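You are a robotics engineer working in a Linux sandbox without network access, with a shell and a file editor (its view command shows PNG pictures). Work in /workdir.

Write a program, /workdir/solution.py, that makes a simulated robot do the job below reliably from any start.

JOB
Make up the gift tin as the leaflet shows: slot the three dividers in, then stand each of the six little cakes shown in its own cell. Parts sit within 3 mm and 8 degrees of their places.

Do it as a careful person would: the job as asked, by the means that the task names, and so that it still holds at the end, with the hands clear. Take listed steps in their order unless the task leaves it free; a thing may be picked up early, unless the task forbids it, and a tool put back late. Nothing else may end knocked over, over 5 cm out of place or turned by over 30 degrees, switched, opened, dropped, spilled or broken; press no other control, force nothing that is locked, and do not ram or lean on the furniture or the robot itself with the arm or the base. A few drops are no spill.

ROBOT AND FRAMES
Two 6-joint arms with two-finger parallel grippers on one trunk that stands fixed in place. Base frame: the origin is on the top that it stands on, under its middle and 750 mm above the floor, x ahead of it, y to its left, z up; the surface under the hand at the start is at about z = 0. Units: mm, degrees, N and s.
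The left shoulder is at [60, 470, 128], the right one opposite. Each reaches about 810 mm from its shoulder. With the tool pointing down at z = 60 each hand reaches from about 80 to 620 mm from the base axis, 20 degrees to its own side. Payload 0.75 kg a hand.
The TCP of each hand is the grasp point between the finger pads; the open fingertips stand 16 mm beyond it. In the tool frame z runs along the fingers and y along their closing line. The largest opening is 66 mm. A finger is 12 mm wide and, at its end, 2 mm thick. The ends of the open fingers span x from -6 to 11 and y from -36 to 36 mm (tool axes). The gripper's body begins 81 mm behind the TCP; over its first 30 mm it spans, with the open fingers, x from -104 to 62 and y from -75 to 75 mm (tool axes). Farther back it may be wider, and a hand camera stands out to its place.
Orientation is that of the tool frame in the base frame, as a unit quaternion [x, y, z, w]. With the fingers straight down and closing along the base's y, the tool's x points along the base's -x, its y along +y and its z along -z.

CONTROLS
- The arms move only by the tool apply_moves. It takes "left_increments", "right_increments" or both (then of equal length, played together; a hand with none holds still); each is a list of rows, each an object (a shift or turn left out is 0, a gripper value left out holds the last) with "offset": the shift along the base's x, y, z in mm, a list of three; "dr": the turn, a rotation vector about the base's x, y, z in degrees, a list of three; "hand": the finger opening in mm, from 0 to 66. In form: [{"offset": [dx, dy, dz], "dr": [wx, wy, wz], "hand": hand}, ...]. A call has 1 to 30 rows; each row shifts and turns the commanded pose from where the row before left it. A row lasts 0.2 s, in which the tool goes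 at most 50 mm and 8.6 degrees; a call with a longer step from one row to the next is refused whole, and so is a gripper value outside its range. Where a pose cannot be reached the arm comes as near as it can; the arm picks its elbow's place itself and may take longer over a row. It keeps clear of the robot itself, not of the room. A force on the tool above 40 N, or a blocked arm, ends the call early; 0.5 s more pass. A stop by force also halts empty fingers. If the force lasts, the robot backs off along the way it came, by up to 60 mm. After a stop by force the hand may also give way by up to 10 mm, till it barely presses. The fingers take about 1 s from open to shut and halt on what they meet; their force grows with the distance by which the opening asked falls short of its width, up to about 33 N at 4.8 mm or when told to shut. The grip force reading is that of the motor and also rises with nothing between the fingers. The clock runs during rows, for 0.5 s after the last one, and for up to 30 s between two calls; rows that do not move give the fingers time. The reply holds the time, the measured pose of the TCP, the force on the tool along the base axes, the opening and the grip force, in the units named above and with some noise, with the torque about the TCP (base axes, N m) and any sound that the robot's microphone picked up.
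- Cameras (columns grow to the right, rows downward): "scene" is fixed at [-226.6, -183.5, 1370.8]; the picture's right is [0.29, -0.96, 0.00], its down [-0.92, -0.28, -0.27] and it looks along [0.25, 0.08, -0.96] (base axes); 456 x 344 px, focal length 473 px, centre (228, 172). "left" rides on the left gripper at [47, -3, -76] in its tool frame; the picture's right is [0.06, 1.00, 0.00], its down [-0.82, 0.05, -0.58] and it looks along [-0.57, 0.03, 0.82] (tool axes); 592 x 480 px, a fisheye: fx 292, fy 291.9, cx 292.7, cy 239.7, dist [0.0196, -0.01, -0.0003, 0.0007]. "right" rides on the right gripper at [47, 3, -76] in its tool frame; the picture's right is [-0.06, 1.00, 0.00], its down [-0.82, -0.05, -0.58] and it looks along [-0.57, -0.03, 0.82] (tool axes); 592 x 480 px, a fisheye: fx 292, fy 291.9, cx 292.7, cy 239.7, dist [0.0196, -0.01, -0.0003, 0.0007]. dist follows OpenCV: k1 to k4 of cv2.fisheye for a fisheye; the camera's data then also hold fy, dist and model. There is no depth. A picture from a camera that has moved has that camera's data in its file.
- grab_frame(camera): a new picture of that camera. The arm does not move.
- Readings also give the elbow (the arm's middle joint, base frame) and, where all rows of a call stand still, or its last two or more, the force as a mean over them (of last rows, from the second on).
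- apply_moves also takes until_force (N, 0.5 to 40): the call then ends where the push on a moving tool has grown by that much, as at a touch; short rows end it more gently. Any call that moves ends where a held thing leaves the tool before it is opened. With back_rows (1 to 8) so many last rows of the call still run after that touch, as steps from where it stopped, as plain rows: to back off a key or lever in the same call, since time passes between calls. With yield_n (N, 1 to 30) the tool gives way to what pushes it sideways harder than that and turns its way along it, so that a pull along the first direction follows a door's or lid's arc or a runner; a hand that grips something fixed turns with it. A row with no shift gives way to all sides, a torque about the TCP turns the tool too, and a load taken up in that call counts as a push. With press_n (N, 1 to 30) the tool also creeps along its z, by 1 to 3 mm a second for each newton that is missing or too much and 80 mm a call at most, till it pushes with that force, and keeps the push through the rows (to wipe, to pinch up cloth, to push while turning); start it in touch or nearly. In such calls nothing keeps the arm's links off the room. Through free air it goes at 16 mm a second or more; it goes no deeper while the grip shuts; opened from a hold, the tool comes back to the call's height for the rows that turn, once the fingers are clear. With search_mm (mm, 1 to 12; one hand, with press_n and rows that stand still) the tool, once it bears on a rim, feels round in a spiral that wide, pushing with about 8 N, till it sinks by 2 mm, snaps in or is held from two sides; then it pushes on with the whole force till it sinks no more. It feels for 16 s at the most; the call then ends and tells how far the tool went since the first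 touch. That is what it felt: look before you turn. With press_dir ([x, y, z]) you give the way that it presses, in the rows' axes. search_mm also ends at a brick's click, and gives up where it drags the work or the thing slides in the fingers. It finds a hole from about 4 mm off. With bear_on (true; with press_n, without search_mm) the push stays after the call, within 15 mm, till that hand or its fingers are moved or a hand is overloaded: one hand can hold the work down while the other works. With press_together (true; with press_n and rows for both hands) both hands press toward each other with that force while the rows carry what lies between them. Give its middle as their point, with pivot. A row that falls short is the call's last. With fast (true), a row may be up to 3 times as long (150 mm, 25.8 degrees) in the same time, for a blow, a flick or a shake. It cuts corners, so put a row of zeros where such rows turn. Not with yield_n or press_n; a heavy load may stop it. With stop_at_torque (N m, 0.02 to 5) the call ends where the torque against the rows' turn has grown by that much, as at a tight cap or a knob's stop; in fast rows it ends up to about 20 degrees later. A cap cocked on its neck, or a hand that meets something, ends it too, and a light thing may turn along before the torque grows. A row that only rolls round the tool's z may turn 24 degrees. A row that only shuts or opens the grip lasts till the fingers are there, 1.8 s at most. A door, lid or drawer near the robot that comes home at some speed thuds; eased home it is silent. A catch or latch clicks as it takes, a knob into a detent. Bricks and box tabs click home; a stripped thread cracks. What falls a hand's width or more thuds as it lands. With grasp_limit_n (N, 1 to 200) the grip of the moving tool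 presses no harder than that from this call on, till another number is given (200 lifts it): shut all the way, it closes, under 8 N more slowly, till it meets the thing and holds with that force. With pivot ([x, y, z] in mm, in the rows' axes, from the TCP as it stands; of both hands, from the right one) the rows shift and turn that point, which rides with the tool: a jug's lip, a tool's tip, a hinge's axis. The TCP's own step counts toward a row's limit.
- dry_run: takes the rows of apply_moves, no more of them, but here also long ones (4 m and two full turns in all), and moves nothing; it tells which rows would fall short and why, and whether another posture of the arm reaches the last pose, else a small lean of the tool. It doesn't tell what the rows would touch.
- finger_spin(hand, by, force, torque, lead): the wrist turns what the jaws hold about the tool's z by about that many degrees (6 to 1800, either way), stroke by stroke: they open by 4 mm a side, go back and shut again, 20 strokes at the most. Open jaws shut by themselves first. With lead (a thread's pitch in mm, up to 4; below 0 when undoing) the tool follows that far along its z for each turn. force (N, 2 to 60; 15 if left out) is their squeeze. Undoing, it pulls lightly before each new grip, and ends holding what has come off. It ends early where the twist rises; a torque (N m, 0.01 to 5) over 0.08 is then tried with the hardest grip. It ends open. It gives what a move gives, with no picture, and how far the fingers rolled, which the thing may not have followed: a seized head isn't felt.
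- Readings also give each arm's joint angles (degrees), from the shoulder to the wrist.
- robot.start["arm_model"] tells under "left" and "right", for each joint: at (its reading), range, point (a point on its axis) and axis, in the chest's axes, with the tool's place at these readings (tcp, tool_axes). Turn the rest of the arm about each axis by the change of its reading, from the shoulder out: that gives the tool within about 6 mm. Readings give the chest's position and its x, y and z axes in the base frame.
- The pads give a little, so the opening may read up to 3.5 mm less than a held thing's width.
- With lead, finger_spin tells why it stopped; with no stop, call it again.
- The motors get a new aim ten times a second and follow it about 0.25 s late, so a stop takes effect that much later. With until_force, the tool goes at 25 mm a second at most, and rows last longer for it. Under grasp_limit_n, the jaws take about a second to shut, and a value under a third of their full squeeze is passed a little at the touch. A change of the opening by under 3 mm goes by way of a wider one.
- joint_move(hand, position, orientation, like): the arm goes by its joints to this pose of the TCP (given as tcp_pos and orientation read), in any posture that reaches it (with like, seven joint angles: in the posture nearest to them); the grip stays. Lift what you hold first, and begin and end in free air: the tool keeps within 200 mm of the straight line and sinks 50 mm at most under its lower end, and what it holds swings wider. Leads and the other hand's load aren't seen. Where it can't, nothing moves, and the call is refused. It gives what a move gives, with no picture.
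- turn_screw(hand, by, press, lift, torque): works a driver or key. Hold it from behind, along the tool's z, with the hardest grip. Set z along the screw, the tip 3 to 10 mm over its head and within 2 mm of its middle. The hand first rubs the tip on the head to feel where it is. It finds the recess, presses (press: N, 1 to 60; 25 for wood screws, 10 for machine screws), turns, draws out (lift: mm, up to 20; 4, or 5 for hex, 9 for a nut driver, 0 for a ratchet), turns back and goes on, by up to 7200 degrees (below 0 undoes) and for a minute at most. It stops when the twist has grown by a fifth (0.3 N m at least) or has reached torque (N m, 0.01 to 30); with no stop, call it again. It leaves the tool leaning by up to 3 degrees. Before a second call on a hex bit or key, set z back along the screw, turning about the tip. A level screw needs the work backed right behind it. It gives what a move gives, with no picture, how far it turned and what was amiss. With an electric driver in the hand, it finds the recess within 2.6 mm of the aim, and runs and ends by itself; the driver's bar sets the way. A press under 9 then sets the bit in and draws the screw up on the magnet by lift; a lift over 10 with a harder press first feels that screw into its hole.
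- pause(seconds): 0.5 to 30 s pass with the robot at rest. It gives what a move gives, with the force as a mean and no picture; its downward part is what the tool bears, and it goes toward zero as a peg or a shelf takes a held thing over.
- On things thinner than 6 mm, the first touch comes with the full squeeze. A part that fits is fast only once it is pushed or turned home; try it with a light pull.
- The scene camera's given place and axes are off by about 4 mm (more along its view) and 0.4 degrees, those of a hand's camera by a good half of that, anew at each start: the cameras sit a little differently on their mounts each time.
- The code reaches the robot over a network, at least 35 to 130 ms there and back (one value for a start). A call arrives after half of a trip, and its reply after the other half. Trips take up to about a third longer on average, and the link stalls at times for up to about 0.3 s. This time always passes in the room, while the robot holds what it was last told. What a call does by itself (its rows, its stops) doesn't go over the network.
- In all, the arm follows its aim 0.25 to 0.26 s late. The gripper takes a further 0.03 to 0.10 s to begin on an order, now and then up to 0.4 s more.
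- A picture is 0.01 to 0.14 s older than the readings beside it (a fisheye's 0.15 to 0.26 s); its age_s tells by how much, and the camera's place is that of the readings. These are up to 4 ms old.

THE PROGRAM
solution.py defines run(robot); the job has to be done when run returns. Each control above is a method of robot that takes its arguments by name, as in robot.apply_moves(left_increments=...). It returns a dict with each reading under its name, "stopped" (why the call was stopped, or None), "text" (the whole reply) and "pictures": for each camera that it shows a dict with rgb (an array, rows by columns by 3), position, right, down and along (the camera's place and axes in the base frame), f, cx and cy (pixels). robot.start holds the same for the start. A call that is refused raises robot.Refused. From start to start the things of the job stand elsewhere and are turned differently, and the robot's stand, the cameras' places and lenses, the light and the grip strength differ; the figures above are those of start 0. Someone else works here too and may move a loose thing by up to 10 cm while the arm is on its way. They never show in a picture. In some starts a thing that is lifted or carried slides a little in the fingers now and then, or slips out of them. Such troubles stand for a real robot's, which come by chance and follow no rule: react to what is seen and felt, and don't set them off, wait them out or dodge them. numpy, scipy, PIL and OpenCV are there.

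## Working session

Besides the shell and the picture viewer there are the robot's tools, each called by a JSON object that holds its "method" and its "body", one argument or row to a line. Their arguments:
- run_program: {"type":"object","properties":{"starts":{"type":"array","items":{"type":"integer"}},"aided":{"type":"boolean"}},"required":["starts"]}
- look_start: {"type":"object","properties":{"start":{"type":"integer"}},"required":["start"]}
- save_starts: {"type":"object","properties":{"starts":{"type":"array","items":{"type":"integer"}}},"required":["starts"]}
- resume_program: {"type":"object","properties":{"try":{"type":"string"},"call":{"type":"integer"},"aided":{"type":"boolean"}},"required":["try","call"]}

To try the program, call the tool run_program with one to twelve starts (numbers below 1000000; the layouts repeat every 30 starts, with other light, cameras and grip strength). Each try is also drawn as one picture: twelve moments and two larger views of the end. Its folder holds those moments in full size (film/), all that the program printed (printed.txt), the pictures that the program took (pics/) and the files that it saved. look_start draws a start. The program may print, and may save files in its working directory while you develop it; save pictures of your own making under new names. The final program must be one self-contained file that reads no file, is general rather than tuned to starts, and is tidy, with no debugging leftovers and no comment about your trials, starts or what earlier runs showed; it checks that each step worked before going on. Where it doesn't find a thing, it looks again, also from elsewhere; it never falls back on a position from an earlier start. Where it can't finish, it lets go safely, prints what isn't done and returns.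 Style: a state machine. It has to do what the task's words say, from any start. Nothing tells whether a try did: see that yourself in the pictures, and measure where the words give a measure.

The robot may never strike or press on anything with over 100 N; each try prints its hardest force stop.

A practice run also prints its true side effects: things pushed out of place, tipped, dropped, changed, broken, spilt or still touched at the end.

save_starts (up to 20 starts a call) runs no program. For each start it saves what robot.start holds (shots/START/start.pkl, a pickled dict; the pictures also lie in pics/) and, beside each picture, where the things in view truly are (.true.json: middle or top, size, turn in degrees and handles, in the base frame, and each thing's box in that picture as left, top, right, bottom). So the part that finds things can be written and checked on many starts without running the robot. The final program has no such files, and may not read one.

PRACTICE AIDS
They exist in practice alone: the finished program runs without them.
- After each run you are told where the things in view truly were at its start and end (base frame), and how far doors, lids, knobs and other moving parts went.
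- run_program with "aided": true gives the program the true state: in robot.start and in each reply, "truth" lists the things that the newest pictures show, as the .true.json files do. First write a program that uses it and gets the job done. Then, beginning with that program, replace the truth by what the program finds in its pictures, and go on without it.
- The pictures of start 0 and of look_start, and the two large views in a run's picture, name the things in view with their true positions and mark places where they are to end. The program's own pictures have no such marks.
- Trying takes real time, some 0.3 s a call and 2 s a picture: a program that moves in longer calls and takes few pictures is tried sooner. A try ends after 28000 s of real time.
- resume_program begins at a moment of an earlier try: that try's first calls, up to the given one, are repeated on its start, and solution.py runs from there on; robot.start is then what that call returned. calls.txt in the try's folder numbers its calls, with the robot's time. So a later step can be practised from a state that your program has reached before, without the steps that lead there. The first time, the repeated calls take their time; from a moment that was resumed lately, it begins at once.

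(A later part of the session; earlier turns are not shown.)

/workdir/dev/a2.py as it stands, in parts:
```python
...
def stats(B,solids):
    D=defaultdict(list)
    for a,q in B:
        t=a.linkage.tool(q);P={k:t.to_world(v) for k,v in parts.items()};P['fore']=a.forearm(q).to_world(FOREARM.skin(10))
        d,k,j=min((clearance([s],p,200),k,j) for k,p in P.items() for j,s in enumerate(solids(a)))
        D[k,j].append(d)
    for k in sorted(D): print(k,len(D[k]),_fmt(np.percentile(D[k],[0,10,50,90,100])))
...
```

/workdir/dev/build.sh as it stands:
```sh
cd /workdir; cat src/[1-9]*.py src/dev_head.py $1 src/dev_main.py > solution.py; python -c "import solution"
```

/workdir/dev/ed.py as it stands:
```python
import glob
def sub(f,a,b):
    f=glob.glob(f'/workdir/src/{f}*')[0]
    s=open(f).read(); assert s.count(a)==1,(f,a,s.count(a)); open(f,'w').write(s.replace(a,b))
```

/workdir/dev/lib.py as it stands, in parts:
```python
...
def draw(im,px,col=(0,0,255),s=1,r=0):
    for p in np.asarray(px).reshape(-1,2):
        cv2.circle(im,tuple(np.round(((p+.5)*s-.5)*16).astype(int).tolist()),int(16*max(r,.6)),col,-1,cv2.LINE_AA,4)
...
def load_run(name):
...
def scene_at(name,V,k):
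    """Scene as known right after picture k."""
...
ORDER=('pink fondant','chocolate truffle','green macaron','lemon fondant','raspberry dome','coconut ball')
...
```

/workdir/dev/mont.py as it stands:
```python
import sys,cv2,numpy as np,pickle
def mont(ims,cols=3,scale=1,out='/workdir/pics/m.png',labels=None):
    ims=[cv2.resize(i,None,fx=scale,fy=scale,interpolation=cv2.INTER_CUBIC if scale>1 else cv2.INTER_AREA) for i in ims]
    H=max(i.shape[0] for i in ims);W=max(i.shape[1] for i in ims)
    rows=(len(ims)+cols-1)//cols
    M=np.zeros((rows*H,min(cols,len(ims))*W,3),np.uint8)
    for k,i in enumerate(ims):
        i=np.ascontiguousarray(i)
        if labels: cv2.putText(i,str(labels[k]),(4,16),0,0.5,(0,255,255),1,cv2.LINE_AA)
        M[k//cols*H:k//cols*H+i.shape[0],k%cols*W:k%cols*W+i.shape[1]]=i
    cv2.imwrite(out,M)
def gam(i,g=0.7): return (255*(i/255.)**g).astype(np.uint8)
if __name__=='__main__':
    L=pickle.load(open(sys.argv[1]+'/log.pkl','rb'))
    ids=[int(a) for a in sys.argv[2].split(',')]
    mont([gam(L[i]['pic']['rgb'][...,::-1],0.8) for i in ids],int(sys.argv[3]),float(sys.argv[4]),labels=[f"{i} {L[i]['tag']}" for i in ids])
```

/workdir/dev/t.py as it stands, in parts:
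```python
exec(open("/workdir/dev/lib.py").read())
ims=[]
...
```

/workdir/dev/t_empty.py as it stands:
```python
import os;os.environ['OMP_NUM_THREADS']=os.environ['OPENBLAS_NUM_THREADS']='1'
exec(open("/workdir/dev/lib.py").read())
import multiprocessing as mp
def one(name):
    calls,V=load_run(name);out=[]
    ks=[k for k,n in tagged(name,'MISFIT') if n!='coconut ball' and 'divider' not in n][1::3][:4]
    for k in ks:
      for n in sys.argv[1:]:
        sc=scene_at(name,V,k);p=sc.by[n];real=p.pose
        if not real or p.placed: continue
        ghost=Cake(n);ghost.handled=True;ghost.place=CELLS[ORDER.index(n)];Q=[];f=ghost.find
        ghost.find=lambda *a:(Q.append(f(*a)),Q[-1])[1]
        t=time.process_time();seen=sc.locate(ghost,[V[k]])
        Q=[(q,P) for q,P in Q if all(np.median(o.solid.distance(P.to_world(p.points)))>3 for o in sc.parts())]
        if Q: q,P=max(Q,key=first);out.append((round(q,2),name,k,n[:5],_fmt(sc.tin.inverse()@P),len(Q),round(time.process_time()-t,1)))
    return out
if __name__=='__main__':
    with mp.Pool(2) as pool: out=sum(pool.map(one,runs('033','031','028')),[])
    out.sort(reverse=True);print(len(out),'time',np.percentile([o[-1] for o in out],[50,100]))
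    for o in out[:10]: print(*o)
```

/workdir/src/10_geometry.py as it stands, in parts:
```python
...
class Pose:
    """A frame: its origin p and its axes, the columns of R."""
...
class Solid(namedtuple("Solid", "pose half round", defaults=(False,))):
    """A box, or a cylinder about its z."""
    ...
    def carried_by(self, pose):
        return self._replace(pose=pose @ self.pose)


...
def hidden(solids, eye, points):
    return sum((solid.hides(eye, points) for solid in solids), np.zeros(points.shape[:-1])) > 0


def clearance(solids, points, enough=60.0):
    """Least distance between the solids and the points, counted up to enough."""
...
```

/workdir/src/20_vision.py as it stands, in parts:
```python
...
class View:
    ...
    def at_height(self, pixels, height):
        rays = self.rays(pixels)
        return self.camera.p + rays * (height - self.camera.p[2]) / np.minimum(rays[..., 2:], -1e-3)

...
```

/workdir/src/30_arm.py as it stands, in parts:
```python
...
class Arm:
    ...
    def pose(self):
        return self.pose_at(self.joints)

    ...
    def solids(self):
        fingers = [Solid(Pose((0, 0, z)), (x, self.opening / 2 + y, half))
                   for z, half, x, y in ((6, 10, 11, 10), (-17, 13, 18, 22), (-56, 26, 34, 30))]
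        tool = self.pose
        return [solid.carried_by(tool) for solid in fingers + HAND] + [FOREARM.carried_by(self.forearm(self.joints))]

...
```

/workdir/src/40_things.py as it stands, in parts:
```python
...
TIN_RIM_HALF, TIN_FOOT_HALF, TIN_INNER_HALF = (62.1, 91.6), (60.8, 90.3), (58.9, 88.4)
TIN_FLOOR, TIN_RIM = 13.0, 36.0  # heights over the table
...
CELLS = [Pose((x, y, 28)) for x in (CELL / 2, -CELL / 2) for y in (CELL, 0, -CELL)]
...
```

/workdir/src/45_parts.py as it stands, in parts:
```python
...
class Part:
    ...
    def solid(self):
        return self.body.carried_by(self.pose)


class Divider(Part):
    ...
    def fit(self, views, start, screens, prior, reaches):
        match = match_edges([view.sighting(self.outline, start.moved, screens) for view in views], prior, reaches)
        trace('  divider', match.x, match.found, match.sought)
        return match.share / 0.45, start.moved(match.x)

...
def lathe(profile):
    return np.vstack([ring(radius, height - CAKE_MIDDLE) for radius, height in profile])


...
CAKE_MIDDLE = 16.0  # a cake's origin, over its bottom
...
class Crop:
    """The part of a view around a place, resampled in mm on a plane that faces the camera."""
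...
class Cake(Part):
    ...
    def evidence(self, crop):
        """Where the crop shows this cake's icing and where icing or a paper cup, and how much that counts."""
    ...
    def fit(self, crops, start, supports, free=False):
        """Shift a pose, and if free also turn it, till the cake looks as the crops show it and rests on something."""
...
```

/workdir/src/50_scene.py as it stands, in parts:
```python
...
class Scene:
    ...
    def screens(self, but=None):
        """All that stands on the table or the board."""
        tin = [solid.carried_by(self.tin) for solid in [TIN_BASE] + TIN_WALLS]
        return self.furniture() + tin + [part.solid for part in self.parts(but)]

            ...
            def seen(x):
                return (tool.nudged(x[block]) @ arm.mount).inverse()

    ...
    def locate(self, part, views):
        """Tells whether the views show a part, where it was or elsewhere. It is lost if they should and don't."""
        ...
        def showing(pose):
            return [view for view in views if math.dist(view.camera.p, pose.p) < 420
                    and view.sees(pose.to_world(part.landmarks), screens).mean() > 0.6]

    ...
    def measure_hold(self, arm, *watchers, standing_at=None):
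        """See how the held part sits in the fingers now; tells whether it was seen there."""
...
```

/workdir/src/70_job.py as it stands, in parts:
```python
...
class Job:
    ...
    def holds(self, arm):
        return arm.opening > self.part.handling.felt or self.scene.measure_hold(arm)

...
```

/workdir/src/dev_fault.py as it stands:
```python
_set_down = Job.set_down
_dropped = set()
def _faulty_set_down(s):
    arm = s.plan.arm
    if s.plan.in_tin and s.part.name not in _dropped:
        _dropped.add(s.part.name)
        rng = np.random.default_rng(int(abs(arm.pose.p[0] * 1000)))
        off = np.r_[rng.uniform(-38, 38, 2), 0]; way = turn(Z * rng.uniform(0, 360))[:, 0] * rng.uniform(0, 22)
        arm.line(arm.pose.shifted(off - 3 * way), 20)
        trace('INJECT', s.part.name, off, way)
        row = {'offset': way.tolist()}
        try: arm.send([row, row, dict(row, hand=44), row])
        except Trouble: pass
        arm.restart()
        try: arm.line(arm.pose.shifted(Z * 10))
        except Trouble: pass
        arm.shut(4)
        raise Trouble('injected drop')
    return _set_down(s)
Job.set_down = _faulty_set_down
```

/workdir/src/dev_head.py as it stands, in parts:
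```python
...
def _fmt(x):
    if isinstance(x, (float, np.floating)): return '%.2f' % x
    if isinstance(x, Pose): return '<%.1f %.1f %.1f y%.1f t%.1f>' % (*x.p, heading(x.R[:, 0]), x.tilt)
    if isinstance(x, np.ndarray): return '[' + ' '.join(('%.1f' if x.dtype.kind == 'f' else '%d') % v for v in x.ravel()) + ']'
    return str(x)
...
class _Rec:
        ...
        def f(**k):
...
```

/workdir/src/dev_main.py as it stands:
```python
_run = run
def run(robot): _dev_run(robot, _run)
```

View /workdir/pics/m.png

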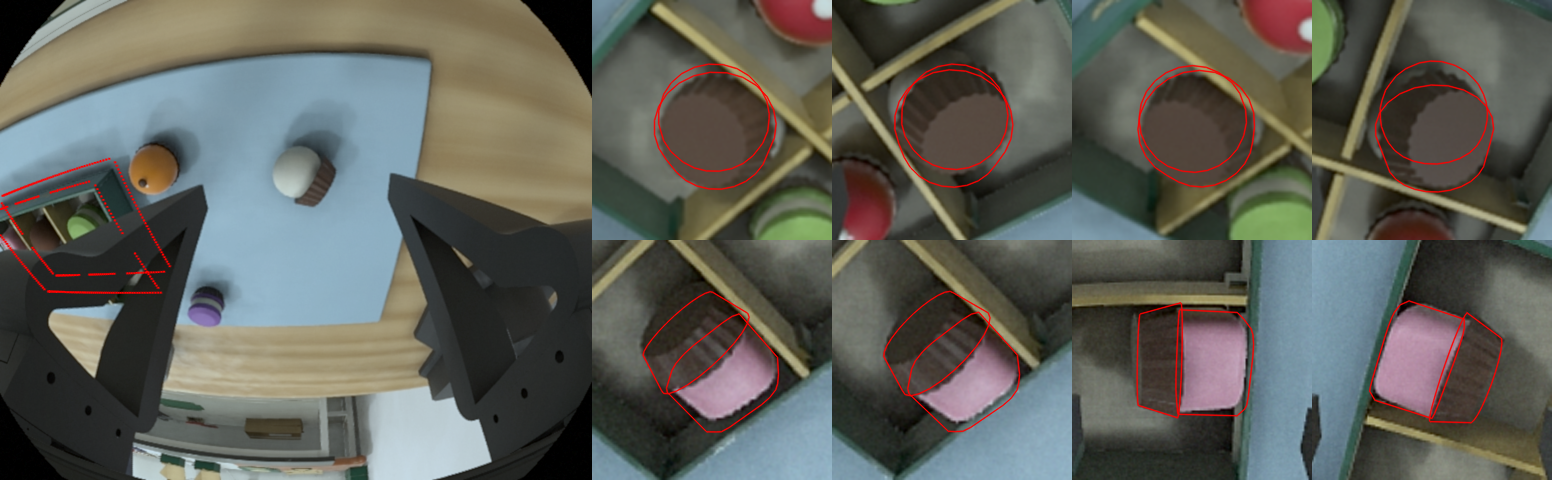

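```bash
cd /workdir/dev && cat > e.py <<'E'
from ed import sub
sub('50','0.2 * match.sought[1::2].sum() - 10:','0.2 * match.sought[1::2].sum() - math.dist(views[0].camera.p, self.tin.p) / 15:')
sub('70','''        return arm.opening > self.part.handling.felt or self.scene.measure_hold(arm)

    def check_hold(self, *arms):
        if not (self.scene.measure_hold(*arms) or self.holds(arms[0])):
''','''        """A divider may be too thin to be felt; then it has to be seen."""
        return arm.opening > self.part.handling.felt or isinstance(self.part, Divider) and self.scene.measure_hold(arm)

    def check_hold(self, *arms):
        self.scene.measure_hold(*arms)
        if not self.holds(arms[0]):
''')
E
python e.py && cd .. && sh dev/build.sh src/dev_fault.py; grep -h "HELD .* divider" runs/03*/trace.txt | awk '{print $NF}' | sort | uniq -c; grep -h -A3 "HELD .* divider" runs/03*/trace.txt | grep "track" | awk '{print $NF}' | sort -n | head -20 | xargs
```

```text
     29 1.10
     81 1.20
    103 1.30
    157 1.40
1.54 1.55 1.59 1.60 1.62 1.62 1.62 1.65 1.65 1.67 1.68 1.69 1.70 1.72 1.72 1.72 1.73 1.73 1.73 1.73
```

{"method": "run_program", "body": {
  "starts": [2,6,13,17],
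  "aided": true
}}

```text
start 2: the program ran to its end; ended at 1190 s after 513 calls; force stops 0; side effects: none; picture: runs/040_start2/film.png
truly, at the start (base frame, mm): long divider middle [290.0, 170.0, 21.0], turned -180.0 degrees; short divider middle [290.0, 220.0, 21.0], turned -180.0 degrees; short divider middle [290.0, 270.0, 21.0], turned -180.0 degrees; pink fondant cake middle [92.0, -85.0, 16.0], turned 102.0 degrees; chocolate truffle middle [304.0, -183.0, 25.0], turned 12.0 degrees; green macaron middle [193.0, -3.0, 23.0], turned 158.0 degrees; lemon fondant cake middle [362.0, -272.0, 24.0], turned 90.0 degrees; raspberry dome middle [274.0, -124.0, 24.0], turned -92.0 degrees; coconut ball middle [395.0, -26.0, 25.0], turned -5.0 degrees; apricot dome middle [362.0, -140.0, 24.0], turned 72.0 degrees; purple macaron middle [218.0, -140.0, 23.0], turned 90.0 degrees; gift tin middle [290.0, 5.0, 22.0], turned -90.0 degrees; blue pastry board middle [290.0, 5.0, 9.0], turned -90.0 degrees; gift tin leaflet middle [570.0, -23.0, 133.0], turned -92.0 degrees
truly, at the end (base frame, mm): long divider middle [289.0, 4.0, 25.0], turned 90.0 degrees; short divider middle [289.0, -25.0, 25.0], turned 180.0 degrees; short divider middle [290.0, 34.0, 25.0], turned 180.0 degrees; pink fondant cake middle [319.0, 64.0, 28.0], turned -91.0 degrees; chocolate truffle middle [319.0, 5.0, 29.0], turned -79.0 degrees; green macaron middle [283.0, -101.0, 42.0], turned 95.0 degrees; lemon fondant cake middle [362.0, -272.0, 24.0], turned 90.0 degrees; raspberry dome middle [274.0, -124.0, 24.0], turned -92.0 degrees; coconut ball middle [395.0, -26.0, 25.0], turned -5.0 degrees; purple macaron middle [218.0, -140.0, 23.0], turned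 90.0 degrees; apricot dome middle [362.0, -140.0, 24.0], turned 72.0 degrees
set_down: injected drop
set_down: injected drop
set_down: injected drop
find: the green macaron is nowhere to be seen
find: the green macaron is nowhere to be seen
Not done: green macaron, lemon fondant, raspberry dome, coconut ball

start 6: the program ran to its end; ended at 1747 s after 667 calls; force stops 0; side effects: none; picture: runs/040_start6/film.png
truly, at the start (base frame, mm): long divider middle [290.0, 170.0, 21.0], turned -180.0 degrees; short divider middle [290.0, 220.0, 21.0], turned -180.0 degrees; short divider middle [290.0, 270.0, 21.0], turned -180.0 degrees; pink fondant cake middle [283.0, -197.0, 24.0], turned 111.0 degrees; chocolate truffle middle [196.0, -20.0, 25.0], turned 95.0 degrees; green macaron middle [399.0, -76.0, 23.0], turned 172.0 degrees; lemon fondant cake middle [389.0, -11.0, 24.0], turned 143.0 degrees; raspberry dome middle [107.0, -136.0, 16.0], turned -75.0 degrees; coconut ball middle [181.0, -79.0, 25.0], turned -82.0 degrees; gift tin middle [290.0, 5.0, 22.0], turned -90.0 degrees; apricot dome middle [362.0, -140.0, 24.0], turned 72.0 degrees; blue pastry board middle [290.0, 5.0, 9.0], turned -90.0 degrees; gift tin leaflet middle [545.0, 69.0, 133.0], turned -88.0 degrees; purple macaron middle [218.0, -140.0, 23.0], turned 90.0 degrees
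truly, at the end (base frame, mm): long divider middle [289.0, -3.0, 25.0], turned 90.0 degrees; short divider middle [288.0, -32.0, 25.0], turned 180.0 degrees; short divider middle [289.0, 27.0, 25.0], turned 180.0 degrees; pink fondant cake middle [319.0, 57.0, 28.0], turned 88.0 degrees; chocolate truffle middle [319.0, -2.0, 29.0], turned -88.0 degrees; green macaron middle [318.0, -61.0, 27.0], turned 63.0 degrees; lemon fondant cake middle [260.0, 58.0, 28.0], turned 91.0 degrees; raspberry dome middle [259.0, -3.0, 28.0], turned -91.0 degrees; coconut ball middle [259.0, -61.0, 29.0], turned 128.0 degrees; purple macaron middle [218.0, -140.0, 23.0], turned 90.0 degrees; apricot dome middle [362.0, -140.0, 24.0], turned 72.0 degrees
set_down: injected drop
set_down: injected drop
drag: left arm: stopped in row 5 (left hand): the held thing left the tool; the commanded pose is now the measured one
drag: the fingers missed the chocolate truffle
set_down: injected drop
drag: right arm: stopped in row 5 (right hand): the held thing left the tool; the commanded pose is now the measured one
set_down: out of the right arm's reach
set_down: out of the right arm's reach
set_down: injected drop
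find: the coconut ball is nowhere to be seen
The gift tin is made up.

start 13: the program ran to its end; ended at 1342 s after 560 calls; force stops 0; side effects: none; picture: runs/040_start13/film.png
truly, at the start (base frame, mm): long divider middle [340.0, 120.0, 21.0], turned -180.0 degrees; short divider middle [340.0, 170.0, 21.0], turned -180.0 degrees; short divider middle [340.0, 220.0, 21.0], turned -180.0 degrees; pink fondant cake middle [226.0, -132.0, 24.0], turned -64.0 degrees; chocolate truffle middle [124.0, -205.0, 17.0], turned 111.0 degrees; green macaron middle [412.0, -256.0, 23.0], turned 81.0 degrees; lemon fondant cake middle [349.0, -223.0, 24.0], turned -148.0 degrees; raspberry dome middle [441.0, -61.0, 24.0], turned 3.0 degrees; coconut ball middle [340.0, -322.0, 25.0], turned 99.0 degrees; purple macaron middle [268.0, -190.0, 23.0], turned 90.0 degrees; gift tin middle [340.0, -45.0, 22.0], turned -90.0 degrees; blue pastry board middle [340.0, -45.0, 9.0], turned -90.0 degrees; apricot dome middle [412.0, -190.0, 24.0], turned 72.0 degrees; gift tin leaflet middle [598.0, -63.0, 133.0], turned -88.0 degrees
truly, at the end (base frame, mm): long divider middle [340.0, -45.0, 25.0], turned 90.0 degrees; short divider middle [340.0, -74.0, 25.0], turned 0.0 degrees; short divider middle [339.0, -15.0, 25.0], turned -180.0 degrees; pink fondant cake middle [370.0, 14.0, 28.0], turned 92.0 degrees; chocolate truffle middle [369.0, -45.0, 29.0], turned 80.0 degrees; green macaron middle [369.0, -103.0, 27.0], turned -115.0 degrees; lemon fondant cake middle [309.0, 13.0, 28.0], turned 91.0 degrees; raspberry dome middle [311.0, -44.0, 28.0], turned -75.0 degrees; coconut ball middle [310.0, -102.0, 29.0], turned -101.0 degrees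; purple macaron middle [268.0, -190.0, 23.0], turned 90.0 degrees; apricot dome middle [412.0, -190.0, 24.0], turned 72.0 degrees; gift tin middle [340.0, -45.0, 22.0], turned -90.0 degrees; blue pastry board middle [340.0, -45.0, 9.0], turned -90.0 degrees
truly, parts that move: light switch rocker turns from -7 (shut) to 7 (open) degrees: 7 at the start, 7 to 7 on the way, 7 at the end
set_down: injected drop
set_down: out of the right arm's reach
set_down: injected drop
set_down: injected drop
set_down: injected drop
set_down: injected drop
The gift tin is made up.

start 17: the program ran to its end; ended at 1598 s after 650 calls; force stops 0; side effects: none; picture: runs/040_start17/film.png
truly, at the start (base frame, mm): long divider middle [290.0, 170.0, 21.0], turned -180.0 degrees; short divider middle [290.0, 220.0, 21.0], turned -180.0 degrees; short divider middle [290.0, 270.0, 21.0], turned -180.0 degrees; pink fondant cake middle [302.0, -187.0, 24.0], turned -68.0 degrees; chocolate truffle middle [161.0, -112.0, 25.0], turned 42.0 degrees; green macaron middle [394.0, -2.0, 23.0], turned 142.0 degrees; lemon fondant cake middle [362.0, -272.0, 24.0], turned 90.0 degrees; raspberry dome middle [389.0, 55.0, 24.0], turned -89.0 degrees; coconut ball middle [287.0, -122.0, 25.0], turned -68.0 degrees; apricot dome middle [362.0, -140.0, 24.0], turned 72.0 degrees; purple macaron middle [218.0, -140.0, 23.0], turned 90.0 degrees; gift tin middle [290.0, 5.0, 22.0], turned -90.0 degrees; blue pastry board middle [290.0, 5.0, 9.0], turned -90.0 degrees; gift tin leaflet middle [556.0, 110.0, 133.0], turned -88.0 degrees
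truly, at the end (base frame, mm): long divider middle [290.0, 6.0, 25.0], turned 89.0 degrees; short divider middle [290.0, -24.0, 25.0], turned 180.0 degrees; short divider middle [291.0, 35.0, 25.0], turned 179.0 degrees; pink fondant cake middle [320.0, 65.0, 28.0], turned -93.0 degrees; chocolate truffle middle [321.0, 6.0, 29.0], turned 56.0 degrees; green macaron middle [319.0, -53.0, 27.0], turned 52.0 degrees; lemon fondant cake middle [262.0, 65.0, 28.0], turned 90.0 degrees; raspberry dome middle [296.0, 9.0, 53.0], turned -121.0 degrees; coconut ball middle [287.0, -122.0, 25.0], turned -68.0 degrees; purple macaron middle [218.0, -140.0, 23.0], turned 90.0 degrees; apricot dome middle [362.0, -140.0, 24.0], turned 72.0 degrees; gift tin leaflet middle [556.0, 110.0, 133.0], turned -88.0 degrees
set_down: injected drop
set_down: injected drop
set_down: injected drop
set_down: injected drop
set_down: injected drop
find: the raspberry dome is nowhere to be seen
find: the raspberry dome is nowhere to be seen
Not done: raspberry dome, coconut ball
```

```bash
cd /workdir && sh dev/build.sh; awk '/INJECT green/{f=1} f' runs/040_start2/trace.txt | grep "green" | cut -c1-190 | head -20; awk '/INJECT rasp/{f=1} f' runs/040_start17/trace.txt | grep "rasp" | cut -c1-190 | head -20;  awk '/INJECT coco/{f=1} f' runs/040_start6/trace.txt | grep "coco" | grep -v " cake " | cut -c1-190 | head -30
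```

```text
[407 p102] INJECT green macaron [-33.0 -35.2 0.0] [1.1 0.2 0.0]
[410 p102] STATE RECOVER green macaron
[414 p102] STATE FIND green macaron
[416 p103]    TRUE green macaron [283 -101 42] 95 48
[416 p103]   cake green macaron 1 0.921/0 -9.417/23 0.107/40 -1.783/72 -1.368/103 0.606/119 0.779/90 -0.725/99 -0.225/154
[416 p103]  locate green macaron <284.9 -80.7 25.0 y-60.6 t0.3> -> <291.4 -98.9 24.0 y0.0 t0.0> 1.32
[418 p104]   cake green macaron 2 0.693/0 0.802/93 0.631/52 0.823/52 0.723/41 0.753/95 0.743/97 0.616/87 0.466/89
[418 p104]  locate green macaron <291.4 -98.9 24.0 y0.0 t0.0> -> <280.3 -95.0 44.3 y65.1 t51.7> 1.18
[420 p105]   cake green macaron 1 0.590/0 0.688/46 0.692/71 0.690/86 0.581/110 0.592/58 0.481/109 0.541/75 0.489/40 0.059/166
[420 p105]   cake green macaron 1 0.030/0 -0.000/1 -0.000/68 -0.000/67 -0.000/92 -0.000/105 -0.000/74 -0.000/63 -0.000/152
[420 p105]  locate green macaron <280.3 -95.0 44.3 y65.1 t51.7> -> <273.6 -89.0 53.5 y3.4 t70.7> 0.99
[422 p106]   cake green macaron 1 0.030/0 -0.000/23 -0.000/166 -0.000/157 0.000/92 -0.000/90 -0.000/165 -0.000/168 -0.000/164
[422 p106]  locate green macaron None -> <316.9 -40.8 27.8 y0.0 t0.0> 0.04
[424 p107]   cake green macaron 1 0.030/0 0.000/46 0.000/94 -0.000/141 -0.000/141 0.000/92 0.000/102 -0.000/149 -0.000/148
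[424 p107]  locate green macaron None -> <312.1 -36.9 27.8 y0.0 t0.0> 0.04
[427 p108]   cake green macaron 1 0.030/0 -0.000/25 -0.000/116 -0.000/129 -0.000/98 -0.000/94 -0.000/122 -0.000/82 -0.000/159
[427 p108]  locate green macaron None -> <318.2 -46.2 27.7 y0.0 t0.0> 0.04
[430 p109]   cake green macaron 1 0.030/0 -0.000/31 -0.000/79 -0.000/146 -0.000/92 -0.000/108 -0.000/111 -0.000/121 -0.000/156
[430 p109]  locate green macaron None -> <321.9 -40.8 27.8 y0.0 t0.0> 0.04
[439 p112]   cake green macaron 1 0.030/0 -0.000/12 -0.000/150 -0.000/141 -0.000/125 -0.000/147 -0.000/130 -0.000/134 -0.000/174
[544 p131] INJECT raspberry dome [22.0 6.2 0.0] [-8.8 3.6 0.0]
[547 p131] STATE RECOVER raspberry dome
[551 p131] STATE FIND raspberry dome
[553 p132]    TRUE raspberry dome [296 9 53] -121 9
[553 p132]   cake raspberry dome 1 0.231/0 0.896/24 0.335/64 0.239/98 -0.147/156 -0.305/165 -0.778/122 0.123/81 -0.170/172
[553 p132]  locate raspberry dome <283.3 16.0 25.0 y-30.8 t0.2> -> <297.8 10.5 59.8 y-2.5 t23.8> 1.28
[555 p133]   cake raspberry dome 1 0.433/0 0.025/127 0.630/38 0.680/49 0.774/73 0.775/74 0.785/69 0.601/33 0.768/57 0.414/129
[555 p133]   cake raspberry dome 1 0.030/0 -0.013/115 -0.000/136 -0.000/167 -0.016/165 -0.200/159 -0.000/150 -0.000/144 -0.000/171
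[555 p133]  locate raspberry dome <297.8 10.5 59.8 y-2.5 t23.8> -> <298.8 11.4 61.3 y-164.7 t69.5> 1.12
[557 p134]   cake raspberry dome 2 0.364/0 0.509/18 0.480/23 0.397/53 0.372/98 0.461/91 0.366/80 0.400/57 0.587/62 0.153/117
[557 p134]   cake raspberry dome 2 0.030/0 -0.000/5 -0.000/158 -0.000/149 -0.004/147 -0.175/165 -0.095/161 -0.000/157 -0.000/176
[557 p134]  locate raspberry dome <298.8 11.4 61.3 y-164.7 t69.5> -> <300.7 7.7 53.3 y177.0 t61.8> 0.84
[559 p135]   cake raspberry dome 1 0.030/0 -0.302/157 -0.000/116 -0.000/142 -0.000/127 -0.275/162 -0.296/168 -0.000/161 -0.000/174
[559 p135]  locate raspberry dome None -> <266.8 5.5 27.8 y0.0 t0.0> 0.04
[561 p136]   cake raspberry dome 1 0.153/0 -6.592/8 -3.086/113 0.204/107 -0.917/158 -0.727/142 -0.581/145 -231.184/89 -2.339/109
[561 p136]  locate raspberry dome None -> <284.0 0.9 27.6 y-158.2 t107.5> 0.29
[563 p137]   cake raspberry dome 1 0.030/0 -0.000/4 -0.000/79 -0.000/129 -0.000/173 -0.000/157 -0.000/83 -0.000/80 -0.000/170
[563 p137]  locate raspberry dome None -> <285.3 2.2 28.0 y0.0 t0.0> 0.04
[577 p142]   cake raspberry dome 1 0.030/0 -0.000/82 -0.000/134 -0.000/141 -0.000/165 -0.000/149 -0.000/147 -0.000/129 -0.000/155
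[577 p142]  locate raspberry dome None -> <267.8 5.2 27.8 y0.0 t0.0> 0.04
[508 p115] INJECT coconut ball [5.8 37.8 0.0] [-21.0 -2.1 0.0]
[511 p115] STATE RECOVER coconut ball
[515 p115] STATE FIND coconut ball
[517 p116]    TRUE coconut ball [280 -28 55] -159 0
[519 p117]  locate coconut ball <249.9 -18.4 25.0 y-90.3 t0.4> -> <254.3 -52.2 29.5 y56.9 t122.9> 0.21
[521 p118]  locate coconut ball None -> <272.0 -44.8 30.6 y53.7 t148.5> 0.20
[525 p119]  locate coconut ball None -> <247.3 -73.2 27.9 y0.0 t0.0> 0.08
[527 p120]  locate coconut ball None -> <276.7 -59.8 31.0 y-0.9 t15.5> 0.62
[530 p121]  locate coconut ball None -> <255.5 -62.0 27.9 y0.0 t0.0> 0.75
[535 p123]  locate coconut ball None -> <289.9 -39.1 28.0 y-0.0 t0.0> 1.37
[539 p124]  locate coconut ball <289.9 -39.1 28.0 y-0.0 t0.0> -> <252.4 -38.1 30.7 y89.8 t88.6> 0.07
[570 p134] TROUBLE the coconut ball is nowhere to be seen
[570 p134] STATE RECOVER coconut ball
[572 p134] STATE FIND coconut ball
[574 p135]  locate coconut ball None -> <248.1 -62.5 27.9 y0.0 t0.0> 0.05
[576 p136]  locate coconut ball None -> <287.2 -27.9 31.2 y0.2 t9.1> 1.33
[579 p137]  locate coconut ball <287.2 -27.9 31.2 y0.2 t9.1> -> <289.2 -19.7 54.3 y145.0 t83.4> 0.88
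[583 p138]  locate coconut ball None -> <273.2 -45.4 30.7 y69.1 t149.1> 0.26
[587 p139]  locate coconut ball None -> <254.8 -61.1 28.8 y17.9 t103.9> 0.82
[590 p140]  locate coconut ball None -> <290.0 -39.3 28.0 y-0.0 t0.0> 1.37
[593 p141]  locate coconut ball <290.0 -39.3 28.0 y-0.0 t0.0> -> <284.6 -26.8 39.9 y-0.3 t10.7> 1.14
[596 p142]  locate coconut ball <284.6 -26.8 39.9 y-0.3 t10.7> -> <282.5 -17.1 53.2 y-62.3 t56.1> 1.26
[596 p142] STATE CHECK_FIT coconut ball
[596 p142] MISFIT coconut ball 47.49 <16.6 36.7 25.2 y-61.7 t56.1>
[596 p142] STATE CHOOSE_GRIP coconut ball
[596 p142]  choose coconut ball 6.40
[596 p142] STATE PICK coconut ball
[602 p143]  track coconut ball <283.1 -16.1 53.2 y-62.3 t56.1> [0.6 0.9 -0.0 0.0 0.0 0.0] 1.32
[605 p143] STATE CARRY coconut ball
[608 p143] STATE SET_DOWN coconut ball
```

```bash
cd /workdir/dev && cat > e.py <<'E'
from ed import sub
sub('70','''                views.clear()
            if seen and''','''                del views[:-1]
            elif seen and''')
sub('45','''        """A cake that has been handled may have fallen on its head, and show nothing but its cup."""''',
'''        """A cake that has been handled may have fallen on its head and show only its cup, or perch on the dividers."""''')
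sub('45','''        for pixels, place in zip(stats[1:, cv2.CC_STAT_AREA], view.at_height(centres[1:], 25)):
            if 100 < pixels * (math.dist(place, view.camera.p) / view.focal[0]) ** 2 < 1400:
                yield Pose(place)
''','''        for height in (25, 54)[:1 + self.handled]:
            for pixels, place in zip(stats[1:, cv2.CC_STAT_AREA], view.at_height(centres[1:], height)):
                if 100 < pixels * (math.dist(place, view.camera.p) / view.focal[0]) ** 2 < 1400:
                    yield Pose(place)
''')
sub('40','''TIN_WALLS = (''','''PERCH = Solid(Pose(), (*np.add(TIN_RIM_HALF, 8), 37.5))  # the tops of all walls and dividers, as one
TIN_WALLS = (''')
sub('50','''    def overview(self):''','''    def supports(self, part, pose):
        """What a part in about this pose may rest on."""
        return self.solids(part) + [PERCH.carried_by(self.tin)] * int(pose.p[2] > 49)

    def overview(self):''')
sub('50','screens, self.solids(part))\n            apart','screens, self.supports(part, pose))\n            apart')
sub('50','self.screens(part), self.solids(part))','self.screens(part), self.supports(part, part.pose))')
sub('50','''            if all(math.dist(guess.p, pose.p) > 15 for pose in taken) and math.dist(guess.p, self.board.p) < 500 and showing(guess):
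''','''            resting = math.dist(guess.p, self.board.p) < 500 and clearance(self.supports(part, guess), guess.p[None]) < 30
            if resting and all(math.dist(guess.p, pose.p) > 15 for pose in taken) and showing(guess):
''')
E
python e.py && cd .. && cat > dev/t_perch.py <<'E'
exec(open("/workdir/dev/lib.py").read())
for name,n,kss in (('040_start2','green macaron',[(103,),(104,),(105,),(103,104),(104,105),(106,),(107,),(108,)]),('040_start17','raspberry dome',[(132,),(133,),(134,),(133,134),(135,),(136,),(137,)]),('040_start6','coconut ball',[(116,),(117,),(118,),(119,),(120,),(121,),(123,),(124,),(137,),(141,142)])):
    calls,V=load_run(name)
    for ks in kss:
        for k in ks: sc=scene_at(name,V,k)
        c=sc.by[n];c.pose=None;c.handled=True;c.place=CELLS[ORDER.index(n)];Q=[];f=c.find;c.find=lambda *a:(Q.append(f(*a)),Q[-1])[1]
        sc.locate(c,[V[k] for k in ks]);print(name,ks,_fmt(c.pose),' '.join('%.2f/%d'%(q,p.p[2]) for q,p in Q))
E
python dev/t_perch.py;  awk '/STATE FIND pink/{f=1} f' runs/040_start6/trace.txt | grep "STATE [DG]\|TROUBLE\|PLAN\|GRIP [0-9]\|MISFIT\|TRUE gift" | cut -c1-110 | grep -B3 -A2 "STATE DRAG\|TRUE gift"
```

```text
040_start2 (103,) <280.3 -89.6 46.9 y-106.2 t54.8> 1.36/46 -2.75/29 0.43/57 0.99/62 1.00/53 0.38/48 0.04/27
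040_start2 (104,) <316.9 -3.2 61.0 y-65.8 t94.7> 1.24/61 1.04/59 0.08/23 0.04/27
040_start2 (105,) None 0.54/59 0.97/61 0.98/54 0.37/51 0.04/27
040_start2 (103, 104) <316.9 -3.2 61.0 y-65.8 t94.7> 1.13/39 0.07/23 0.43/57 0.98/62 0.80/49 0.38/48 1.24/61 0.81/39 0.08/23 0.04/27
040_start2 (104, 105) None 0.43/56 0.76/40 -0.00/31 0.54/59 0.97/61 0.88/40 0.37/51 0.04/27
040_start2 (106,) <320.4 0.5 64.0 y-59.4 t135.4> 0.57/63 1.24/63 1.01/57 0.70/72 0.04/27
040_start2 (107,) None 0.04/28 0.02/23 0.04/27
040_start2 (108,) <282.4 -90.0 52.4 y0.6 t30.0> 1.09/52 -0.03/46 1.05/60 0.18/67 0.04/59 0.04/27
040_start17 (132,) <296.9 11.9 60.6 y-158.3 t70.6> 0.33/61 1.30/60 0.04/53 0.62/51 0.04/27
040_start17 (133,) <298.5 11.5 61.7 y-171.4 t70.6> 0.01/59 1.16/61 0.04/44 0.63/50 0.04/27
040_start17 (134,) None 0.74/56 0.08/62 0.04/27
040_start17 (133, 134) None 0.08/52 0.73/54 0.06/44 0.66/50 -0.09/51 0.04/27
040_start17 (135,) None 0.07/46 0.11/53 0.04/27
040_start17 (136,) None -0.04/49 0.56/59 0.00/59 0.27/28
040_start17 (137,) None 0.08/40 0.07/59 0.04/27
040_start6 (116,) None 0.00/32 0.26/59 0.00/45 0.00/36 0.00/27
040_start6 (117,) None 0.15/27 0.02/53 0.00/58 0.02/32
040_start6 (118,) <322.4 5.3 62.9 y-14.9 t170.6> 0.01/24 1.21/62 0.15/59 0.00/54 0.31/47 0.20/30
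040_start6 (119,) <312.4 6.6 62.1 y-63.6 t136.2> 0.08/27 0.05/27 0.00/23 0.05/53 0.00/53 0.02/42 1.09/62 0.28/63 -0.89/64 0.00/27
040_start6 (120,) None 0.62/31 0.34/63 0.15/53 0.89/58 1.00/62 0.28/62 -1.50/64
040_start6 (121,) None 0.33/27 0.00/23 0.67/53 0.02/25 0.51/60 0.73/61 -0.36/41 0.36/41 0.75/27
040_start6 (123,) <289.9 -39.1 28.0 y-0.0 t0.0> 0.00/53 0.60/63 0.00/60 -0.53/53 1.37/28
040_start6 (124,) None 0.97/62 0.64/57 0.93/60 0.07/30
040_start6 (137,) None 0.21/27 0.05/55 0.10/53 -0.43/56 0.45/57 0.11/29
040_start6 (141, 142) <285.4 -19.7 53.4 y0.1 t5.8> -0.04/51 0.01/58 0.31/60 1.08/53 0.00/48 0.11/60 0.06/52 -0.00/53 0.46/53 1.31/53
[220 p59] MISFIT chocolate truffle 36.22 <-5.4 10.5 1.5 y6.0 t96.6>
[220 p59] PLAN left <322.8 24.3 55.0 y-174.2 t180.0> 44 <328.1 13.8 55.0 y-174.2 t180.0> <325.0 13.5 29.5 y5.8
[227 p60] GRIP 33.90 3.30 [0.1 0.1 0.9 0.0 -0.0 -0.2]
[227 p60] STATE DRAG chocolate truffle
[234 p61]    TRUE gift tin [289 3 22] -90 0
[236 p62] MISFIT chocolate truffle 42.31 <-8.5 5.8 1.5 y6.2 t112.8>
[236 p62] PLAN left <319.4 16.4 55.0 y-173.9 t180.0> 52 <327.9 10.6 55.0 y-173.9 t180.0> <324.9 10.3 29.5 y6.1
[244 p63] GRIP 25.50 3.00 [-0.4 0.8 -0.8 0.4 0.0 -0.1]
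[244 p63] STATE DRAG chocolate truffle
[245 p63] TROUBLE left arm: stopped in row 5 (left hand): the held thing left the tool; the commanded pose is 
[252 p64]    TRUE gift tin [289 -2 22] -90 0
[254 p65] MISFIT chocolate truffle 40.29 <-9.2 5.3 0.7 y3.8 t107.4>
[254 p65] PLAN left <312.5 10.2 56.2 y3.3 t180.0> 52 <321.7 4.9 56.2 y3.3 t180.0> <324.8 5.0 28.7 y3.3 t107.4>
[263 p67] GRIP 0.00 0.70 [-0.9 0.0 -1.3 0.2 0.4 0.1]
[263 p67] STATE DRAG chocolate truffle
[263 p67] TROUBLE the fingers missed the chocolate truffle
[272 p69] MISFIT chocolate truffle 37.82 <-11.4 -1.2 4.8 y2.6 t100.9>
[272 p69] PLAN right <305.8 3.5 41.9 y2.1 t155.0> 39 <302.3 -211.1 36.9 y-30.0 t125.0> <295.7 -207.3 27.8 y150
[291 p71] GRIP 32.20 4.90 [-1.1 -2.3 -3.0 -0.5 0.3 -0.2]
[294 p72]    TRUE gift tin [289 -3 22] -90 0
[308 p74] MISFIT chocolate truffle 217.75 <-22.1 -216.6 -4.0 y0.6 t0.0>
[308 p74] PLAN right <303.4 -209.0 35.5 y-135.0 t180.0> 52 <327.5 3.0 39.5 y134.4 t180.0> <325.3 5.2 28.0 y-90
--
[365 p86] MISFIT green macaron 29.42 <-3.9 7.5 1.7 y91.1 t78.5>
[365 p86] PLAN right <320.9 -43.3 51.2 y-89.4 t180.0> 39 <324.7 -50.8 51.2 y-89.4 t180.0> <324.7 -53.9 29.7 y9
[372 p87] GRIP 31.10 2.80 [0.6 -0.7 -0.3 -0.1 -0.1 0.1]
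[372 p87] STATE DRAG green macaron
[374 p87] TROUBLE right arm: stopped in row 5 (right hand): the held thing left the tool; the commanded pose i
[383 p89] MISFIT green macaron 33.66 <-0.5 8.9 1.4 y89.4 t89.8>
```

```bash
cd /workdir/dev && cat > e.py <<'E'
from ed import sub
sub('45','''        return agreement * min(max(2 * iced, 3 * whole * self.handled), 1) / 0.7, pose''',
'''        by_cup_alone = self.handled and pose.p[2] < TIN_RIM + 4
        return agreement * min(max(2 * iced, 3 * whole * by_cup_alone), 1) / 0.7, pose''')
E
python e.py && cd .. && cat > dev/t.py <<'E'
exec(open("/workdir/dev/lib.py").read())
cols=[]
for name,n,P,ks in (('040_start17','raspberry dome',(299,11,54),(132,133,134,135,136)),('040_start6','coconut ball',(285.4,-19.7,54),(117,120,123,137))):
    calls,V=load_run(name)
    for k in ks:
        sc=scene_at(name,V,k);c=sc.by[n];c.handled=True;cr=Crop(V[k],np.array(P,float),sc.screens(c));(i,w),(w1,w2)=c.evidence(cr)
        q,p=c.fit([cr],Pose(P),sc.supports(c,Pose(P)));print(k,'%.2f'%q,_fmt(p))
        R=lambda a:cv2.resize(np.uint8(np.clip(a,0,255)),(160,160),interpolation=cv2.INTER_NEAREST)
        d=c.draw(cr,p,1.5)
        cols.append(np.vstack([R(gam(cr.rgb[...,::-1].clip(0,255),.8)),R(np.dstack([w,i,1-w1])*255),R(np.dstack([d[1],d[0],0*w])*255)]))
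cv2.imwrite('pics/m.png',np.hstack(cols))
E
python dev/t.py
```

```text
132 1.10 <302.0 7.6 53.6 y0.0 t0.0>
133 0.95 <301.7 7.6 53.6 y0.0 t0.0>
134 0.62 <301.2 8.3 53.6 y0.0 t0.0>
135 0.78 <301.3 8.7 53.6 y0.0 t0.0>
136 0.78 <302.0 7.9 53.6 y0.0 t0.0>
117 0.92 <282.2 -13.7 53.4 y0.0 t0.0>
120 0.90 <286.7 -21.9 53.5 y0.0 t0.0>
123 1.33 <286.1 -23.1 53.5 y0.0 t0.0>
137 0.69 <281.7 -15.5 53.4 y0.0 t0.0>
```

View /workdir/pics/m.png

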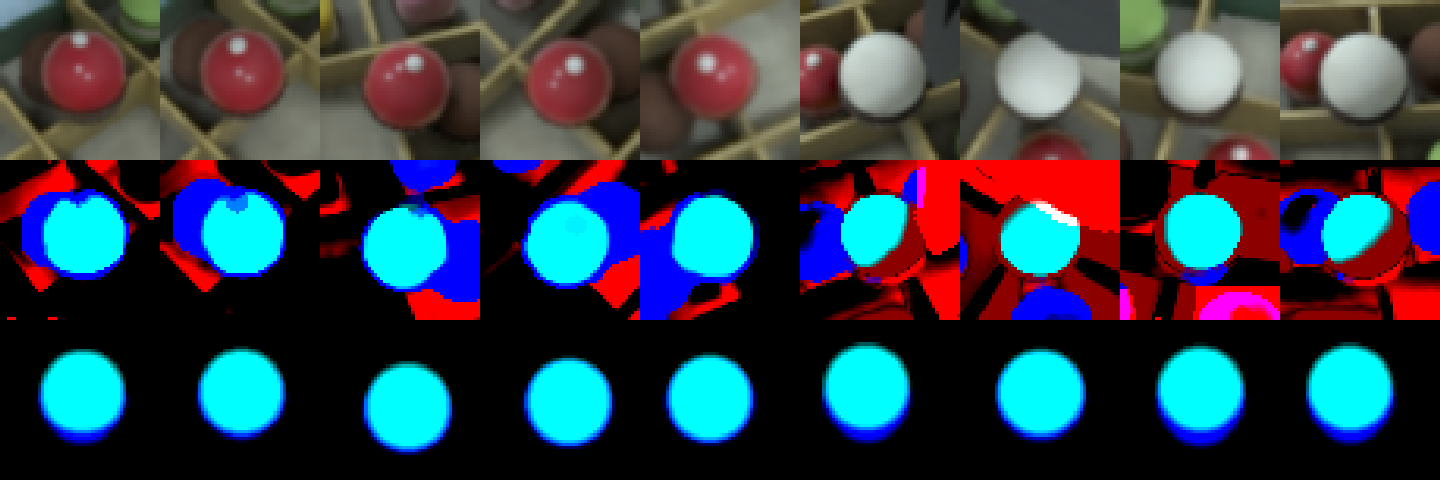

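```bash
cd /workdir/dev && cat > e.py <<'E'
from ed import sub
sub('45','''        by_cup_alone = self.handled and pose.p[2] < TIN_RIM + 4
        return agreement * min(max(2 * iced, 3 * whole * by_cup_alone), 1) / 0.7, pose''','''        return agreement * min(max(2 * iced, 3 * whole * self.handled), 1) / 0.7, pose''')
sub('45','''2 * grid - view.camera.p)
''','''2 * grid - view.camera.p)
        self.before_cakes = hidden([solid for solid in screens if solid.half is CAKE_BODY.half], view.camera.p, 2 * grid - view.camera.p)
''')
sub('45','''CUP = lathe(''','''CAKE_BODY = Solid(Pose(), (17, 17, CAKE_MIDDLE), True)
CUP = lathe(''')
sub('45','Solid(Pose(), (17, 17, 16), True), np','CAKE_BODY, np')
sub('45','''        return (icing, whole), (weight, weight * (1.2 - 0.4 * whole * ~crop.cluttered))  # other things are dark too
''','''        foreign = crop.before_cakes * np.maximum(whole - icing, 0)  # other cakes are brown too, and other things dark
        return (icing, whole - foreign), (weight, weight * (1 - foreign) * (1.2 - 0.4 * whole * ~crop.cluttered))
''')
E
python e.py && cd .. && python dev/t_perch.py; python dev/t_set.py a "intin" | cut -c1-200 | tail -22; python dev/t_empty.py 'coconut ball' 'raspberry dome' | head
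```

```text
040_start2 (103,) <292.1 -99.5 24.0 y0.0 t0.0> 1.32/23 0.04/23 0.05/53 0.04/53 1.12/52 0.38/48 0.04/27
040_start2 (104,) <287.0 -96.7 52.0 y172.2 t40.2> 0.04/59 1.19/52 0.04/23 0.04/27
040_start2 (105,) <274.8 -90.7 56.6 y51.1 t77.6> 0.06/53 0.04/53 1.11/56 0.37/51 0.04/27
040_start2 (103, 104) <282.7 -83.2 41.2 y-96.7 t88.9> 1.15/41 0.04/23 0.05/53 0.04/52 0.99/47 0.38/48 0.04/59 1.06/40 0.04/23 0.04/27
040_start2 (104, 105) <281.6 -96.7 41.0 y0.0 t0.0> 0.04/56 1.04/40 0.04/31 0.06/53 0.04/53 1.06/40 0.37/51 0.04/27
040_start2 (106,) <286.1 -96.2 57.4 y0.4 t11.3> 0.07/59 0.05/59 1.37/57 0.70/72 0.04/27
040_start2 (107,) None 0.04/28 0.04/23 0.04/27
040_start2 (108,) <283.3 -88.8 54.7 y2.6 t34.0> 1.13/54 0.04/65 0.04/59 0.18/67 0.04/53 0.04/27
040_start17 (132,) <302.3 7.0 53.5 y0.0 t0.0> 0.04/60 1.40/53 0.04/53 0.62/51 0.04/27
040_start17 (133,) <301.9 7.0 53.5 y-0.0 t0.0> 0.04/53 1.40/53 0.04/61 0.63/50 0.04/27
040_start17 (134,) None 0.74/56 0.10/53 0.04/27
040_start17 (133, 134) <301.0 7.9 54.0 y0.0 t0.0> 0.04/51 1.40/53 0.04/61 0.66/50 0.04/52 0.04/27
040_start17 (135,) None 0.04/46 0.04/53 0.04/27
040_start17 (136,) None 0.04/67 0.56/59 0.04/59 0.27/28
040_start17 (137,) None 0.04/39 0.04/52 0.04/27
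040_start6 (116,) None 0.00/32 0.00/53 0.00/43 0.00/36 0.00/27
040_start6 (117,) None 0.15/27 0.02/53 0.00/53 0.02/32
040_start6 (118,) None 0.00/23 0.06/59 0.39/61 0.00/54 0.31/47 0.20/30
040_start6 (119,) None 0.08/27 0.05/27 0.00/23 0.05/53 0.00/53 0.04/41 0.00/59 0.00/53 -0.89/64 0.00/27
040_start6 (120,) <287.6 -24.5 54.1 y-68.9 t94.5> 0.62/31 0.34/63 0.15/53 1.38/54 0.00/59 0.00/60 -1.50/64
040_start6 (121,) <283.3 -10.8 56.2 y134.1 t94.7> 0.33/27 0.00/23 0.67/53 0.04/22 1.26/56 0.55/61 -0.36/41 0.36/41 0.75/27
040_start6 (123,) <289.9 -39.1 28.0 y-0.0 t0.0> 0.00/53 0.00/60 0.00/53 -0.53/53 1.37/28
040_start6 (124,) None 0.47/62 0.17/56 0.19/53 0.07/30
040_start6 (137,) None 0.21/27 0.00/23 0.10/53 -0.43/56 0.13/60 0.11/29
040_start6 (141, 142) <286.5 -20.4 53.7 y-0.0 t0.0> 0.04/51 0.04/58 1.02/61 1.33/53 0.00/48 0.01/59 0.06/53 0.00/53 0.46/53 1.31/53
361 032_start22 choco [81, 82] IN t76 -> t77 q1.33 [3.0 0.7 0.2]  2 0.845/0 0.855/27 0.788/43 0.823/48 0.882/73 0.931/77 0.838/69 0.761/55 0.733/115 
362 032_start22 choco [87] IN t73 -> t35 q1.32 [1.7 0.8 2.8]  1 0.892/0 0.927/35 0.854/30 0.837/28 0.911/43 0.848/91 0.865/67 0.848/29 0.619/122 
406 032_start25 choco [58, 59] IN t99 -> t94 q1.29 [1.7 -2.5 0.5]  2 0.845/0 0.826/9 0.741/76 0.883/98 0.901/94 0.892/96 0.784/64 0.705/53 0.757/135 
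407 032_start25 choco [61, 62] IN t99 -> t95 q1.29 [1.9 -2.4 0.5]  2 0.855/0 0.836/9 0.705/76 0.884/97 0.905/95 0.897/96 0.772/61 0.721/51 0.643/151 
408 032_start25 choco [64, 65] IN t99 -> t95 q1.30 [1.8 -2.4 0.5]  2 0.861/0 0.841/10 0.730/76 0.873/88 0.912/95 0.899/94 0.760/70 0.703/59 0.714/142 
in tin 1 tipped 0: 188 err [1.05 1.36 1.91] q [1.21 1.36 1.42] t 0.3
in tin 1 tipped 1: 11 err [2.67 3.11 3.38] q [1.24 1.25 1.29] t 0.6
162 time [1.9 6.7]
1.39 033_start28 88 raspb <-34.7 3.3 60.0 y-0.1 t0.0> 3 2.2
1.32 033_start28 63 cocon <-3.6 -123.4 55.4 y179.8 t92.7> 10 4.2
1.29 031_start15 66 cocon <-9.1 -277.6 56.3 y-118.4 t95.4> 7 3.2
1.26 033_start22 97 raspb <-133.1 -166.8 47.9 y-0.7 t0.0> 2 0.8
1.21 028_start9 89 cocon <-13.5 -109.7 54.8 y-0.7 t109.1> 11 4.9
1.2 028_start13 87 raspb <80.7 2.9 54.1 y-9.7 t96.1> 4 1.8
1.19 028_start8 98 raspb <-132.9 -206.3 29.1 y0.7 t0.0> 2 1.3
1.16 031_start15 95 raspb <163.4 -118.6 55.5 y49.5 t103.9> 5 2.7
1.15 031_start19 102 raspb <-29.4 3.7 59.8 y0.1 t0.0> 4 1.9
```

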